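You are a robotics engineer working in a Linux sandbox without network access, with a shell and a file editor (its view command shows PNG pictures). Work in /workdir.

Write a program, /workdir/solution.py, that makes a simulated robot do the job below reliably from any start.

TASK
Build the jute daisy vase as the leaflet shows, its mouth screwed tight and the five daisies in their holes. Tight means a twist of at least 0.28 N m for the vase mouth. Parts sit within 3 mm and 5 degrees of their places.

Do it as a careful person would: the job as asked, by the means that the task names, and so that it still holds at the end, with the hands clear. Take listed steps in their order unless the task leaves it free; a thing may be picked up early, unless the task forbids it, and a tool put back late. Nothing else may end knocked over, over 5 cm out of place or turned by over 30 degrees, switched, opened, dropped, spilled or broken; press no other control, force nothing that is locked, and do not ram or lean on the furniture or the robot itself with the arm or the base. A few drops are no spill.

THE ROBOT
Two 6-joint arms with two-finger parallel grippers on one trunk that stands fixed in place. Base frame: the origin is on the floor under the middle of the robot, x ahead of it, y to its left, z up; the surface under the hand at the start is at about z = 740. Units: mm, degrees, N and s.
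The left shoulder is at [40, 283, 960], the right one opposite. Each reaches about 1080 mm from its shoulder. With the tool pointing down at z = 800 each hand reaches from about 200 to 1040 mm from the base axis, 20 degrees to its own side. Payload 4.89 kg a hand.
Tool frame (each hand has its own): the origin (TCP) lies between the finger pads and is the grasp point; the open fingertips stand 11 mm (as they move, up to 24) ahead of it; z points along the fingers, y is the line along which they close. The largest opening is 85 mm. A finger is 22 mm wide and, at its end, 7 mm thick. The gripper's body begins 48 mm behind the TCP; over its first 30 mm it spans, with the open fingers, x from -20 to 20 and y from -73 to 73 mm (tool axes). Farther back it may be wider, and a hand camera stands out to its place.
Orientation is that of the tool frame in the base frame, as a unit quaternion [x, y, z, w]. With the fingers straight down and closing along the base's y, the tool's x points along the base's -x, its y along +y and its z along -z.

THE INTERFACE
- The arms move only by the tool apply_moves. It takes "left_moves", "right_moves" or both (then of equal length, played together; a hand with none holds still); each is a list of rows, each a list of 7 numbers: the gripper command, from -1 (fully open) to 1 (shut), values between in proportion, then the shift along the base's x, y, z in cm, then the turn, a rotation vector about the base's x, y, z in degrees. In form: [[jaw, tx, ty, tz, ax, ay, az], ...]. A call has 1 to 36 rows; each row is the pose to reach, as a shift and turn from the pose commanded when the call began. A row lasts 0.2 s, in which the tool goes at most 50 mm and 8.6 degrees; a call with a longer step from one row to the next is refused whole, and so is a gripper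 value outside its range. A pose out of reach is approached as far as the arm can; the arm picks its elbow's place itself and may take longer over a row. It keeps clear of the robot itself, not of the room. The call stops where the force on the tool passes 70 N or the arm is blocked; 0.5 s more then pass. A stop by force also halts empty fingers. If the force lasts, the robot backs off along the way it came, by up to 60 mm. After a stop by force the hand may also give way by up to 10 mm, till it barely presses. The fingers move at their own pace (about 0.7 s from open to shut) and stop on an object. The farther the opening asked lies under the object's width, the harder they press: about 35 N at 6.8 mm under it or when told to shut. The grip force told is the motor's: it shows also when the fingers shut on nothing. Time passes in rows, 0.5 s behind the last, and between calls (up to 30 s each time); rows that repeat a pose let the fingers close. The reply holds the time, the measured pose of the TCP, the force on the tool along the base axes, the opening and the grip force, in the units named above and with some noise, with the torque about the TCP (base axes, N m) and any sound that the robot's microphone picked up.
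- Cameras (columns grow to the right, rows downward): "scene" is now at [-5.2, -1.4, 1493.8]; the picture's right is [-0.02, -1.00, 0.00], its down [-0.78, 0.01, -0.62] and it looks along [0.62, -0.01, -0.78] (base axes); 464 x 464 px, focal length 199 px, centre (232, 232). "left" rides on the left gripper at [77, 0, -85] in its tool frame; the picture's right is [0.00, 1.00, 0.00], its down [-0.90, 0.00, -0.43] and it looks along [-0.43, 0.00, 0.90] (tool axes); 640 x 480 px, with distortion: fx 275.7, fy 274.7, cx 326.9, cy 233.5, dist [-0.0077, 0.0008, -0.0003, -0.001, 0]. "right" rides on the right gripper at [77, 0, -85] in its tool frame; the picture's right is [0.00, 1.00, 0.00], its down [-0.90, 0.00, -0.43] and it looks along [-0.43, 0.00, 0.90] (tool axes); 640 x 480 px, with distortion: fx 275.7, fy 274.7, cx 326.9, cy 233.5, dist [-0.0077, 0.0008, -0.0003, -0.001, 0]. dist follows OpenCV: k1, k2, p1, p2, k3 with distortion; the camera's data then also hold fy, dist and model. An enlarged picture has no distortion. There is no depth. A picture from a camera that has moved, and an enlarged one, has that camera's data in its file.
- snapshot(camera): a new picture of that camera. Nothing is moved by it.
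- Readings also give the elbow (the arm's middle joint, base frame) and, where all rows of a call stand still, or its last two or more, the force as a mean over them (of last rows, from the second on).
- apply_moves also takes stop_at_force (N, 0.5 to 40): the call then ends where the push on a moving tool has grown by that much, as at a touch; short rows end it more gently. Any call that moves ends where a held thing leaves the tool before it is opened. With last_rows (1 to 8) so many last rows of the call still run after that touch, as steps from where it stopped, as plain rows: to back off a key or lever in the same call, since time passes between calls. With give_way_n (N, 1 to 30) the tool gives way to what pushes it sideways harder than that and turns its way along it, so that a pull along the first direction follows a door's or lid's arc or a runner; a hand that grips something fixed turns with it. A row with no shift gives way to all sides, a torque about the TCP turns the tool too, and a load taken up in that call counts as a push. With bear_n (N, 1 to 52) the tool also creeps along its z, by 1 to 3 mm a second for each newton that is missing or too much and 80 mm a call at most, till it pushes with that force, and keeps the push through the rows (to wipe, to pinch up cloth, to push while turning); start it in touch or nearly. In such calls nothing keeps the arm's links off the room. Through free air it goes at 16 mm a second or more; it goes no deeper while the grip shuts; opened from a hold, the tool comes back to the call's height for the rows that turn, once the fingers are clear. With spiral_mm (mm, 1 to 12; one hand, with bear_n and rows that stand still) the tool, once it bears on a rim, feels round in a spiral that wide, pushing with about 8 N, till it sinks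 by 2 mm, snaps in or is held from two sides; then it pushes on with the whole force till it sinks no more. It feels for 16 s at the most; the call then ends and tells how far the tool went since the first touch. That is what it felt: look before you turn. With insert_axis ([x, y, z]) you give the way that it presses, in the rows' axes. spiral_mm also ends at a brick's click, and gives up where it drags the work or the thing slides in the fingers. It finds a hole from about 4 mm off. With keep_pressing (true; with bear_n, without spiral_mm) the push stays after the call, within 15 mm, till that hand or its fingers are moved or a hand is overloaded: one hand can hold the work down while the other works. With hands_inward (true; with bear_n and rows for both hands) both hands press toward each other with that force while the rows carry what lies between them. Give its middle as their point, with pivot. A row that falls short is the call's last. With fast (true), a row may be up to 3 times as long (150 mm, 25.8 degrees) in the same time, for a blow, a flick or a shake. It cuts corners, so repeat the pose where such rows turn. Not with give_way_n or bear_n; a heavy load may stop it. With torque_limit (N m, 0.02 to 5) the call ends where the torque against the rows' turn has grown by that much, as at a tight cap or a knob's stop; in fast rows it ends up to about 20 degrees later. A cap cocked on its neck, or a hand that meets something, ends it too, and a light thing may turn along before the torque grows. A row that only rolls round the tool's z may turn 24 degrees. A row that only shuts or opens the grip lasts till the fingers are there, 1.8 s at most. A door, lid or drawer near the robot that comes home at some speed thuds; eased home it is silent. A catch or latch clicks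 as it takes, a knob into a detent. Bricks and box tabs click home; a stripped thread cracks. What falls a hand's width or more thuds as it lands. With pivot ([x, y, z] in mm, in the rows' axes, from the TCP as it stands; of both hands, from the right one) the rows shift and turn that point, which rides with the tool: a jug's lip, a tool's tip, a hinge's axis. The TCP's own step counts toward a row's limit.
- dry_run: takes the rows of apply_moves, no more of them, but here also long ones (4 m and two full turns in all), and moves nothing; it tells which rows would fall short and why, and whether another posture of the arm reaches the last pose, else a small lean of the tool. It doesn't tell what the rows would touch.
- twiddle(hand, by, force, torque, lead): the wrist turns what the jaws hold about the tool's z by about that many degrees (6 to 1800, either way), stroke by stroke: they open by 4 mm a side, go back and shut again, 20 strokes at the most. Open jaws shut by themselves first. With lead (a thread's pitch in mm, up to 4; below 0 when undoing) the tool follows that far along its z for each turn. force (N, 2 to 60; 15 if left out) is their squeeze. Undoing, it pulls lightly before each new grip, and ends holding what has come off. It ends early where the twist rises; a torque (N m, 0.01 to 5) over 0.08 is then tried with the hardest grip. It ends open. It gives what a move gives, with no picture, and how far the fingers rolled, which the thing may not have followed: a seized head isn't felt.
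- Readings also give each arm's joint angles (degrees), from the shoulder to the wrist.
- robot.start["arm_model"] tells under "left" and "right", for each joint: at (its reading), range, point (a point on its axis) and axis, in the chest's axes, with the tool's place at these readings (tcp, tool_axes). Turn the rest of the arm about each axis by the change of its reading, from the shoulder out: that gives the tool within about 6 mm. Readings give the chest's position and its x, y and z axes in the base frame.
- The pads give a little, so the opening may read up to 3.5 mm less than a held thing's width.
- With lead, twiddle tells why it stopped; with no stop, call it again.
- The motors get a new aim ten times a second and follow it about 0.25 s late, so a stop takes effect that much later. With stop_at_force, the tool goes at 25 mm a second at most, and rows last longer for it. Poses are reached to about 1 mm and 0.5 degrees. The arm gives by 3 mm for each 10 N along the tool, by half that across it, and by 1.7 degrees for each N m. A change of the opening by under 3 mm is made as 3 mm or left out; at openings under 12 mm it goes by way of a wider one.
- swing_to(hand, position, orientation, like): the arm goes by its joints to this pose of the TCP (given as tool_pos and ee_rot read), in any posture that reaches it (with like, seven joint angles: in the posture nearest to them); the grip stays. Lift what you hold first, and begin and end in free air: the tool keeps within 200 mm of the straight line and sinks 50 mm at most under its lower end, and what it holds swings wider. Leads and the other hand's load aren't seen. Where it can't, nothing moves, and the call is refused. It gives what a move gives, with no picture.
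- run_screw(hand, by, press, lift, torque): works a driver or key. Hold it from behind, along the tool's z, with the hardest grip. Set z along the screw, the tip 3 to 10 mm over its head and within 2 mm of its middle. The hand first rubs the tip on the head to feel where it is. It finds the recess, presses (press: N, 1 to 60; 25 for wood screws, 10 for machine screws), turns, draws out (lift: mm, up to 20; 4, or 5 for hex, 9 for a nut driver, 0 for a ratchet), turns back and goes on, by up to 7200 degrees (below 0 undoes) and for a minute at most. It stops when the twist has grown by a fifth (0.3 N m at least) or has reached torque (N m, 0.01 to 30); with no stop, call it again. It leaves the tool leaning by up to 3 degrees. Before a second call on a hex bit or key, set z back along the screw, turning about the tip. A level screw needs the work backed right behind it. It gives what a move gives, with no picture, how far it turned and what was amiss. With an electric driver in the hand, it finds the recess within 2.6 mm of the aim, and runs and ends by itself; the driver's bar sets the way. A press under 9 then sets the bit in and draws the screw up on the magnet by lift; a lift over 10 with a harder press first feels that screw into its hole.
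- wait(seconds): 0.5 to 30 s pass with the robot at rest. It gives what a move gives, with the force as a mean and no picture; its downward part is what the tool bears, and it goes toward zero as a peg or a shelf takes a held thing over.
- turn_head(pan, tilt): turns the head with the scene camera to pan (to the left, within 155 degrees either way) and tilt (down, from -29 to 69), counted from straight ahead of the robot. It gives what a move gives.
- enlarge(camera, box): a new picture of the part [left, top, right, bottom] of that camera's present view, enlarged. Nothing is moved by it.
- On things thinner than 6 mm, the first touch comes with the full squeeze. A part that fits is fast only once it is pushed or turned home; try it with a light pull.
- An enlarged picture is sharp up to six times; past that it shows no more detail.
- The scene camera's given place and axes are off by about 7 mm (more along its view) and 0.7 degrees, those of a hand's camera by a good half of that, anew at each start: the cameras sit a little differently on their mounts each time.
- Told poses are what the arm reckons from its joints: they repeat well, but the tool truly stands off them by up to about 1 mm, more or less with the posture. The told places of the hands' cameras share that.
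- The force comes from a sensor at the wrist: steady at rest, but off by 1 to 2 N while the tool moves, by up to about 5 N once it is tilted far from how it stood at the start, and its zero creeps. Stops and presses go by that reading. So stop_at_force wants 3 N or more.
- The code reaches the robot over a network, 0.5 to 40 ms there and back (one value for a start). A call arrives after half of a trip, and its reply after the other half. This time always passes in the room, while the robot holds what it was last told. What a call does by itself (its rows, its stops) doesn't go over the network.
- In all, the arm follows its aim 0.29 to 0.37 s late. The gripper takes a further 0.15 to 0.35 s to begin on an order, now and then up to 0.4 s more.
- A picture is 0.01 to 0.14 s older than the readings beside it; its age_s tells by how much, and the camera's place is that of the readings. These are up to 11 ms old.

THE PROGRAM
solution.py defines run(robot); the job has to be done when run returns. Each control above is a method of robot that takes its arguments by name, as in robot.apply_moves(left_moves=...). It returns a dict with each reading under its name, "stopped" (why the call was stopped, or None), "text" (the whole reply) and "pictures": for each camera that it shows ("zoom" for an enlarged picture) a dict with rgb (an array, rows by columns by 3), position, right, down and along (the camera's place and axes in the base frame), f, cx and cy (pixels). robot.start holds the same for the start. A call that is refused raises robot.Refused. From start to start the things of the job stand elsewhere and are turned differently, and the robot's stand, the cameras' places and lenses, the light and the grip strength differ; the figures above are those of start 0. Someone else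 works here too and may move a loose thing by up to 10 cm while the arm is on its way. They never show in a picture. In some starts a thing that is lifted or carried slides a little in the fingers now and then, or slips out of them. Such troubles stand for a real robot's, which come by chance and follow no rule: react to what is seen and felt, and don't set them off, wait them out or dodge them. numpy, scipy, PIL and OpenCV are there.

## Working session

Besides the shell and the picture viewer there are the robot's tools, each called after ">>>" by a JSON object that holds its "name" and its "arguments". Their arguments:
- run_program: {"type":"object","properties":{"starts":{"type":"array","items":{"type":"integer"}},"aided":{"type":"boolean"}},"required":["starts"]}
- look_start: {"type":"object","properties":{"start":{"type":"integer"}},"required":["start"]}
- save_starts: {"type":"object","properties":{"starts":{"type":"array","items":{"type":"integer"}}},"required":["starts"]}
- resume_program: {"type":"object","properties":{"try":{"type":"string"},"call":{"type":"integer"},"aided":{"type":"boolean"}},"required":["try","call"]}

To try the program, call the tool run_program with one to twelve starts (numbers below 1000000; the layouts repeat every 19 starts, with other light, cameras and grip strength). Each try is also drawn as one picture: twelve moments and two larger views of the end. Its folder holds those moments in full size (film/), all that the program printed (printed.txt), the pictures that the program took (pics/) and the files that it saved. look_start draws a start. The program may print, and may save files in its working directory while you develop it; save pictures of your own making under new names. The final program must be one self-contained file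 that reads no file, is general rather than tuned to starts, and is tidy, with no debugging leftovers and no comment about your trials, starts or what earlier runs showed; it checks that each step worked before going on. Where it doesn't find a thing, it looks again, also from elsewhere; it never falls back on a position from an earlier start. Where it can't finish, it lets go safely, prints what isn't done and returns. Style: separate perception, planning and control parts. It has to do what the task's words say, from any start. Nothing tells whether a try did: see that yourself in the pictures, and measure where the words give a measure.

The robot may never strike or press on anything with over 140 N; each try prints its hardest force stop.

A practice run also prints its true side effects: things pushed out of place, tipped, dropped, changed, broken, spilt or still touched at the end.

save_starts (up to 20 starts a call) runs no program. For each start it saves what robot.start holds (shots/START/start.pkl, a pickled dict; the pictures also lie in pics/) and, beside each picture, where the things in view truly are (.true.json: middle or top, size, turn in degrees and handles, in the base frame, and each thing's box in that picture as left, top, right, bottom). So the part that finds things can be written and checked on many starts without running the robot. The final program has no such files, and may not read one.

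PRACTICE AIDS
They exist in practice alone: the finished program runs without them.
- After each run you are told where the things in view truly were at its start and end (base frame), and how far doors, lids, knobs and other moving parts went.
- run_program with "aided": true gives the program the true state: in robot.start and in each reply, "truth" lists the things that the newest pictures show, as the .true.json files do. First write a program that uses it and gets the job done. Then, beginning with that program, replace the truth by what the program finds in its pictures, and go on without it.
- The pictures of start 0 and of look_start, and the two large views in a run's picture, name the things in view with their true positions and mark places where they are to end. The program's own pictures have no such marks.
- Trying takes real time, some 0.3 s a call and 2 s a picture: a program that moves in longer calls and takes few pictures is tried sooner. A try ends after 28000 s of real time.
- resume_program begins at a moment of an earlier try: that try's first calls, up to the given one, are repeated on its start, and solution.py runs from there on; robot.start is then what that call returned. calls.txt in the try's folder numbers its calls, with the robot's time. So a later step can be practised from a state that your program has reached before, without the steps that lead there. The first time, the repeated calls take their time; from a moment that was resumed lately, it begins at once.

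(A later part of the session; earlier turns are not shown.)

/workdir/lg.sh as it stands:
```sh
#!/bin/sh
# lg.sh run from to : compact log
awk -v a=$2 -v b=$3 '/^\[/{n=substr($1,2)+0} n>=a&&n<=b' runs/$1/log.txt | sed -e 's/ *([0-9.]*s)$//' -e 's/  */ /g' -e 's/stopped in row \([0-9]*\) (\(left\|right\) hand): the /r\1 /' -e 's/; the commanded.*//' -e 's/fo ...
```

>>> {"name": "run_program", "arguments": {"starts": [1,14], "aided": true}}

```text
start 1: the program ran to its end; ended at 564 s after 318 calls; force stops 0; side effects: none; picture: runs/023_start1/film.png
truly, at the start (base frame, mm): green wound ring middle [641.0, 265.0, 758.0], turned 101.0 degrees; cream wound ring middle [813.0, 134.0, 758.0], turned -165.0 degrees; red wound ring middle [783.0, 366.0, 758.0], turned -129.0 degrees; beige wound ring middle [765.0, 255.0, 758.0], turned -90.0 degrees; purple wound ring middle [742.0, 448.0, 749.0], turned -175.0 degrees; five-hole stem block middle [667.0, -188.0, 762.0], turned -23.0 degrees; short twine daisy middle [636.0, 28.0, 764.0], turned -21.0 degrees; short twine daisy middle [743.0, -91.0, 764.0], turned 175.0 degrees; middling twine daisy middle [843.0, 201.0, 753.0], turned 161.0 degrees; middling twine daisy middle [791.0, -330.0, 749.0], turned 178.0 degrees; tall twine daisy middle [868.0, -72.0, 757.0], turned -132.0 degrees; vase mouth middle [675.0, -60.0, 764.0], turned -90.0 degrees; vase foot middle [725.0, 55.0, 812.0], turned -90.0 degrees; project board middle [725.0, 55.0, 756.0], turned -90.0 degrees
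truly, at the end (base frame, mm): green wound ring middle [724.0, 55.0, 774.0], turned 81.0 degrees; cream wound ring middle [725.0, 55.0, 793.0], turned -167.0 degrees; red wound ring middle [725.0, 55.0, 812.0], turned -147.0 degrees; beige wound ring middle [725.0, 55.0, 850.0], turned -104.0 degrees; purple wound ring middle [726.0, 55.0, 831.0], turned 104.0 degrees; five-hole stem block middle [667.0, -188.0, 762.0], turned -23.0 degrees; short twine daisy middle [636.0, 28.0, 764.0], turned -21.0 degrees; short twine daisy middle [743.0, -91.0, 764.0], turned 175.0 degrees; middling twine daisy middle [844.0, 200.0, 753.0], turned 161.0 degrees; middling twine daisy middle [791.0, -330.0, 749.0], turned 178.0 degrees; tall twine daisy middle [868.0, -72.0, 757.0], turned -132.0 degrees; vase mouth middle [725.0, 55.0, 875.0], turned -134.0 degrees
[73] red ring: it slipped out of the fingers; looking again.
[120] purple ring: it slipped out of the fingers; looking again.
[151] purple ring: it slipped out of the fingers; looking again.
[204] beige ring: it slipped out of the fingers; looking again.
[317] Not done: test over.

start 14: the program ran to its end; ended at 328 s after 196 calls; force stops 0; side effects: none; picture: runs/023_start14/film.png
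truly, at the start (base frame, mm): green wound ring middle [681.0, 135.0, 758.0], turned -155.0 degrees; cream wound ring middle [819.0, 86.0, 758.0], turned -101.0 degrees; red wound ring middle [694.0, 255.0, 758.0], turned 145.0 degrees; beige wound ring middle [825.0, -16.0, 758.0], turned 8.0 degrees; purple wound ring middle [801.0, 258.0, 758.0], turned -23.0 degrees; five-hole stem block middle [629.0, -146.0, 762.0], turned -115.0 degrees; short twine daisy middle [725.0, -350.0, 763.0], turned -147.0 degrees; short twine daisy middle [779.0, -149.0, 780.0], turned -90.0 degrees; middling twine daisy middle [723.0, -140.0, 758.0], turned -39.0 degrees; middling twine daisy middle [830.0, -379.0, 753.0], turned -13.0 degrees; tall twine daisy middle [779.0, -245.0, 803.0], turned -90.0 degrees; vase mouth middle [635.0, -34.0, 764.0], turned -84.0 degrees; vase foot middle [725.0, -45.0, 812.0], turned -90.0 degrees
truly, at the end (base frame, mm): green wound ring middle [725.0, -45.0, 793.0], turned -166.0 degrees; cream wound ring middle [725.0, -45.0, 774.0], turned -115.0 degrees; red wound ring middle [725.0, -45.0, 812.0], turned 124.0 degrees; beige wound ring middle [724.0, -45.0, 831.0], turned -2.0 degrees; purple wound ring middle [724.0, -45.0, 850.0], turned -49.0 degrees; five-hole stem block middle [629.0, -146.0, 762.0], turned -115.0 degrees; short twine daisy middle [724.0, -350.0, 764.0], turned -147.0 degrees; short twine daisy middle [780.0, -150.0, 779.0], turned -90.0 degrees; middling twine daisy middle [721.0, -139.0, 758.0], turned -39.0 degrees; middling twine daisy middle [833.0, -379.0, 752.0], turned -13.0 degrees; tall twine daisy middle [779.0, -245.0, 803.0], turned -90.0 degrees; vase mouth middle [725.0, -45.0, 875.0], turned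 -135.0 degrees
[195] Not done: test over.
```

```bash
cd /workdir; grep -v -E "grip True|stop:" runs/022_start1/log.txt | sed -e 's/^\[[0-9 ]*\] *//' -e 's/  */ /g' | cut -c1-160; for s in 1 14; do echo == $s; grep -A200 -E "landed" runs/023_start$s/log.txt | grep -v -E "grip True|stroke" | sed -e 's/^\[[0-9 ]*\] *//' -e 's/  */ /g' | awk '{printf "%s | ", $0} END{print ""}' | cut -c1-1300; done
```

```text
[(850.0, 156.0, 0), (875.0, -46.0, 0), (812.0, -90.0, 0)]
wiggle False -98 0.06 [(850.0, 153.0, 0), (875.0, -106.0, 0), (812.0, -91.0, 0)] undo -0.07 -0.11 Fz 0.8
wiggle False -46 0.03 [(850.0, 154.0, 0), (874.0, -158.0, 0), (812.0, -90.0, 0)] undo -0.06 -0.05 Fz 3.1
wiggle True -41 -0.01 [(850.0, 153.0, 0), (874.0, -161.0, 0), (812.0, -91.0, 0)] undo -0.1 -0.11 Fz 0.4
wiggle True -44 -0.01 [(850.0, 155.0, 0), (874.0, -157.0, 0), (812.0, -90.0, 0)] undo -0.25 -0.34 Fz 0.8
wiggle True -47 -0.01 [(850.0, 156.0, 0), (874.0, -155.0, 0), (812.0, -90.0, 0)] undo -0.19 -0.07 Fz 1.9
wiggle True -46 0.01 [(850.0, 154.0, 0), (874.0, -151.0, 0), (812.0, -91.0, 0)] undo -0.05 -0.17 Fz 0.6
wiggle True -48 0.01 [(850.0, 155.0, 0), (874.0, -147.0, 0), (812.0, -90.0, 0)] undo -0.12 -0.09 Fz 1.6
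wiggle True -50 -0.04 [(850.0, 155.0, 0), (874.0, -145.0, 0), (812.0, -91.0, 0)] undo -0.17 -0.14 Fz 0.4
wiggle True -151 -0.01 [(850.0, 156.0, 0), (875.0, -142.0, 0), (812.0, -90.0, 0)] undo -0.1 -0.15 Fz 0.5
wiggle True -153 0.01 [(850.0, 157.0, 0), (874.0, -142.0, 0), (812.0, -90.0, 0)] undo -0.15 -0.3 Fz 1.0
wiggle True -155 -0.04 [(850.0, 157.0, 0), (874.0, -138.0, 0), (812.0, -90.0, 0)] undo -0.12 -0.36 Fz 1.4
wiggle True -157 -0.06 [(850.0, 158.0, 0), (874.0, -136.0, 0), (812.0, -90.0, 0)] undo -0.06 -0.24 Fz 0.6
wiggle True -159 -0.02 [(850.0, 158.0, 0), (874.0, -134.0, 0), (812.0, -90.0, 0)] undo -0.11 -0.26 Fz 0.6
wiggle True -159 -0.05 [(850.0, 158.0, 0), (874.0, -132.0, 0), (812.0, -90.0, 0)] undo -0.06 -0.11 Fz 1.1
wiggle True -154 -0.03 [(850.0, 158.0, 0), (874.0, -132.0, 0), (812.0, -91.0, 0)] undo -0.1 -0.07 Fz 0.6
wiggle True -153 -0.02 [(850.0, 160.0, 0), (874.0, -134.0, 0), (812.0, -89.0, 0)] undo -0.14 -0.14 Fz 2.8
wiggle True -125 -0.02 [(850.0, 158.0, 0), (874.0, -158.0, 0), (812.0, -91.0, 0)] undo -0.25 -0.08 Fz 0.7
wiggle True -126 0.02 [(850.0, 159.0, 0), (875.0, -160.0, 0), (812.0, -90.0, 0)] undo -0.29 -0.27 Fz 0.9
wiggle True -128 0.0 [(850.0, 160.0, 0), (874.0, -158.0, 0), (812.0, -89.0, 0)] undo -0.25 -0.18 Fz 0.4
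wiggle True -131 -0.02 [(850.0, 161.0, 0), (874.0, -155.0, 0), (812.0, -90.0, 0)] undo -0.35 -0.21 Fz 0.3
wiggle True -134 -0.03 [(850.0, 162.0, 0), (874.0, -152.0, 0), (812.0, -89.0, 0)] undo -0.29 -0.18 Fz 0.8
wiggle True -138 -0.02 [(850.0, 162.0, 0), (874.0, -148.0, 0), (812.0, -90.0, 0)] undo -0.16 -0.14 Fz 0.5
wiggle True -139 -0.04 [(850.0, 161.0, 0), (874.0, -147.0, 0), (812.0, -91.0, 0)] undo -0.05 -0.01 Fz 0.2
wiggle True -142 -0.03 [(850.0, 152.0, 0), (874.0, -144.0, 0), (812.0, -89.0, 0)] undo -0.25 -0.15 Fz 1.0
[(850.0, 153.0, 0), (875.0, -136.0, 0), (812.0, -89.0, 0)]
== 1
landed [(884.0, -80.0)] | 5.9 0.01 0.5  | 11.8 0.03 0.5  | 17.5 0.03 0.4 [(875.0, -58.0)] | 23.8 0.01 -0.1  | 29.6 0.02 0.6  | 35.7 0.05 0.3 [(875.0, -77.0)] | 41.7 0.09 0.7  | 47.4 0.13 0.6  | 53.4 0.13 1.0 [(875.0, -94.0)] | 59.5 0.13 0.9  | 65.4 0.22 0.6  | 71.8 0.15 1.0 [(875.0, -112.0)] | 77.6 0.2 0.5  | 83.4 0.28 0.5  | 89.1 0.31 0.4 [(875.0, -125.0)] | 95.7 0.09 0.8  | 101.4 0.2 0.0  | 105.7 1.14 0.4 [(875.0, -140.0)] | undo 105.8 -0.05 | undo 103.9 -0.07 | undo 102.1 -0.1 | undo 100.3 -0.2 | undo 98.3 -0.29 | [(875.0, -134.0)] | PRINT Not done: test over. | 
== 14
landed [(884.0, -79.0)] | 5.8 0.02 0.6  | 11.8 0.03 0.8  | 17.8 0.05 0.4 [(875.0, -56.0)] | 24.0 0.02 0.4  | 29.6 0.04 0.6  | 35.8 0.06 0.5 [(875.0, -75.0)] | 41.8 0.08 0.7  | 47.3 0.27 0.6  | 53.4 0.18 0.2 [(875.0, -92.0)] | 59.4 0.18 0.1  | 65.3 0.32 -0.1  | 70.7 0.22 0.6 [(875.0, -106.0)] | 77.0 0.38 0.0  | 83.0 0.44 0.1  | 89.0 0.4 -0.1 [(875.0, -119.0)] | 95.4 0.26 0.1  | 101.0 0.36 0.6  | 107.3 0.37 1.0 [(875.0, -130.0)] | 112.7 0.59 -0.1  | 119.5 0.16 0.4  | 124.1 0.85 0.2 [(875.0, -141.0)] | undo 124.1 0.05 | undo 122.1 -0.01 | undo 120.5 -0.28 | undo 118.2 -0.14 | undo 116.4 -0.44 | [(875.0, -135.0)] | PRINT Not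 done: test over. | 
```

```bash
cd /workdir
./lg.sh 014_start1 0 80 170 | grep -E "asked|z \[|feel|stop|fit_held" | head -50; grep -h -B7 "slipped" runs/023_start1/log.txt | sed -e 's/  */ /g' | cut -c1-170 | grep -v -E "plan_move|STEP"
```

```text
[33 51] feel False left [-0.29 0.21 -0.19] F [0.3 0.2 0.8]
[34 53] stop: r2 held thing left the tool
[35 54] asked 45.0 gap 45.4 squeeze 1.0
[37 56] stop: r2 held thing left the tool
[38 58] stop: r2 held thing left the tool
[39 60] stop: r2 held thing left the tool
[40 61] asked 42.0 gap 43.5 squeeze 5.1
[43 64] asked 39.0 gap 41.6 squeeze 11.4
[47 68] asked 33.0 gap 39.0 squeeze 34.9
[50 71] asked 43.0 gap 44.5 squeeze 3.3
[54 75] fit_held green ring at [766.07 71.61 899.5] tilt 0.5 score 0.73 err [0.07 -0.39 -0.5] tt 1 yaw 82.0 slid [-0.08 0.47 -0.25] turned [0.02 -0.37 0.]
[56 78] feel False left [0.37 -1.12 -0.1] F [0.4 -0.2 0.]
[57 79] feel False left [-0.2 0.3 -0.1] F [0.4 0.2 1.2]
[57 79] z [724.6 54.5 903.8] ring [724.81 54.43 885.3] gap 44.5 3.8
[58 80] feel False left [0.1 0.9 0.] F [0. -0.5 0.1]
[58 80] z [724.7 55.4 899.8] ring [724.69 55.48 881.3] gap 44.5 3.4
[59 80] feel False left [0. -0.1 -0.3] F [0.1 0. 0.4]
[59 80] z [724.7 55.3 895.5] ring [724.72 55.23 877.] gap 44.5 3.4
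[60 81] feel False left [-0.1 0. 0.] F [0. 0.1 0.]
[60 81] z [724.6 55.3 891.5] ring [724.62 55.23 873.] gap 44.5 2.7
[61 83] feel False left [0. -0.4 0.3] F [-0.2 -0.1 0.4]
[61 83] z [724.6 54.9 871.8] ring [724.71 54.96 853.3] gap 44.5 3.5
[62 85] feel False left [0.1 0.1 0.4] F [-0.4 0.4 0.4]
[62 85] z [724.7 55. 852.2] ring [724.81 55.06 833.7] gap 44.5 3.1
[63 86] feel False left [-0.1 -0.1 -0.4] F [0.1 0.3 0.3]
[63 86] z [724.6 54.9 831.8] ring [724.71 54.96 813.3] gap 44.5 3.9
[64 88] stop: r4 force
[64 88] feel True left [0. -0.1 14.3] F [0.1 -0.2 0.4]
[64 88] z [724.6 54.8 826.1] ring [724.62 54.73 807.6] gap 44.5 3.8
[65 122] refit red ring at [782.85 366.54 757.89] tilt 0.0 score 0.76 err [-0.15 0.54 -0.11] true tilt 0 yaw -129.0 moved 0.5 (0.1s)
[68 127] feel False left [-0.25 -0.23 0.23] F [ 0.1 -0.1 0.6]
[69 130] stop: stopped in row 2 (left hand): the held thing left the tool; the commanded pose is now the measured one
[71 132] grip True gap 54.7 of 59.0 squeeze 4.0
[72 134] stop: stopped in row 5 (left hand): the held thing left the tool; the commanded pose is now the measured one
[73 136] PRINT red ring: it slipped out of the fingers; looking again.
--
[114 206] refit purple ring at [741.66 448.87 748.75] tilt 0.5 score 0.82 err [-0.34 0.87 -0.25] true tilt 0 yaw -175.0 moved 0.2 (0.1s)
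[117 211] feel False left [ 0.81 -0.21 -0.14] F [-0.4 0.2 0.4]
[118 213] stop: stopped in row 2 (left hand): the held thing left the tool; the commanded pose is now the measured one
[119 214] grip True gap 38.7 of 43.0 squeeze 9.8
[120 216] PRINT purple ring: it slipped out of the fingers; looking again.
--
[143 258] refit purple ring at [741.47 445.03 749.45] tilt 0.3 score 0.84 err [-0.53 0.03 0.45] true tilt 0 yaw -178.0 moved 4.7 (0.0s)
[146 264] feel False left [ 0.1 -0.24 0.37] F [ 0.1 -0.5 0.1]
[148 266] grip True gap 39.7 of 43.0 squeeze 5.0
[150 271] stop: stopped in row 11 (left hand): the held thing left the tool; the commanded pose is now the measured one
[150 271] >> heard: thud
[151 272] PRINT purple ring: it slipped out of the fingers; looking again.
--
[196 361] refit beige ring at [764.44 255.41 758.54] tilt 0.5 score 0.81 err [-0.56 0.41 0.54] true tilt 0 yaw -90.0 moved 1.1 (0.1s)
[199 367] feel False left [ 0.2 -0.13 -0.05] F [-0.4 -0.5 0.2]
[201 370] grip True gap 48.3 of 52.0 squeeze 3.8
[203 373] stop: stopped in row 4 (left hand): the held thing left the tool; the commanded pose is now the measured one
[204 374] PRINT beige ring: it slipped out of the fingers; looking again.
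```

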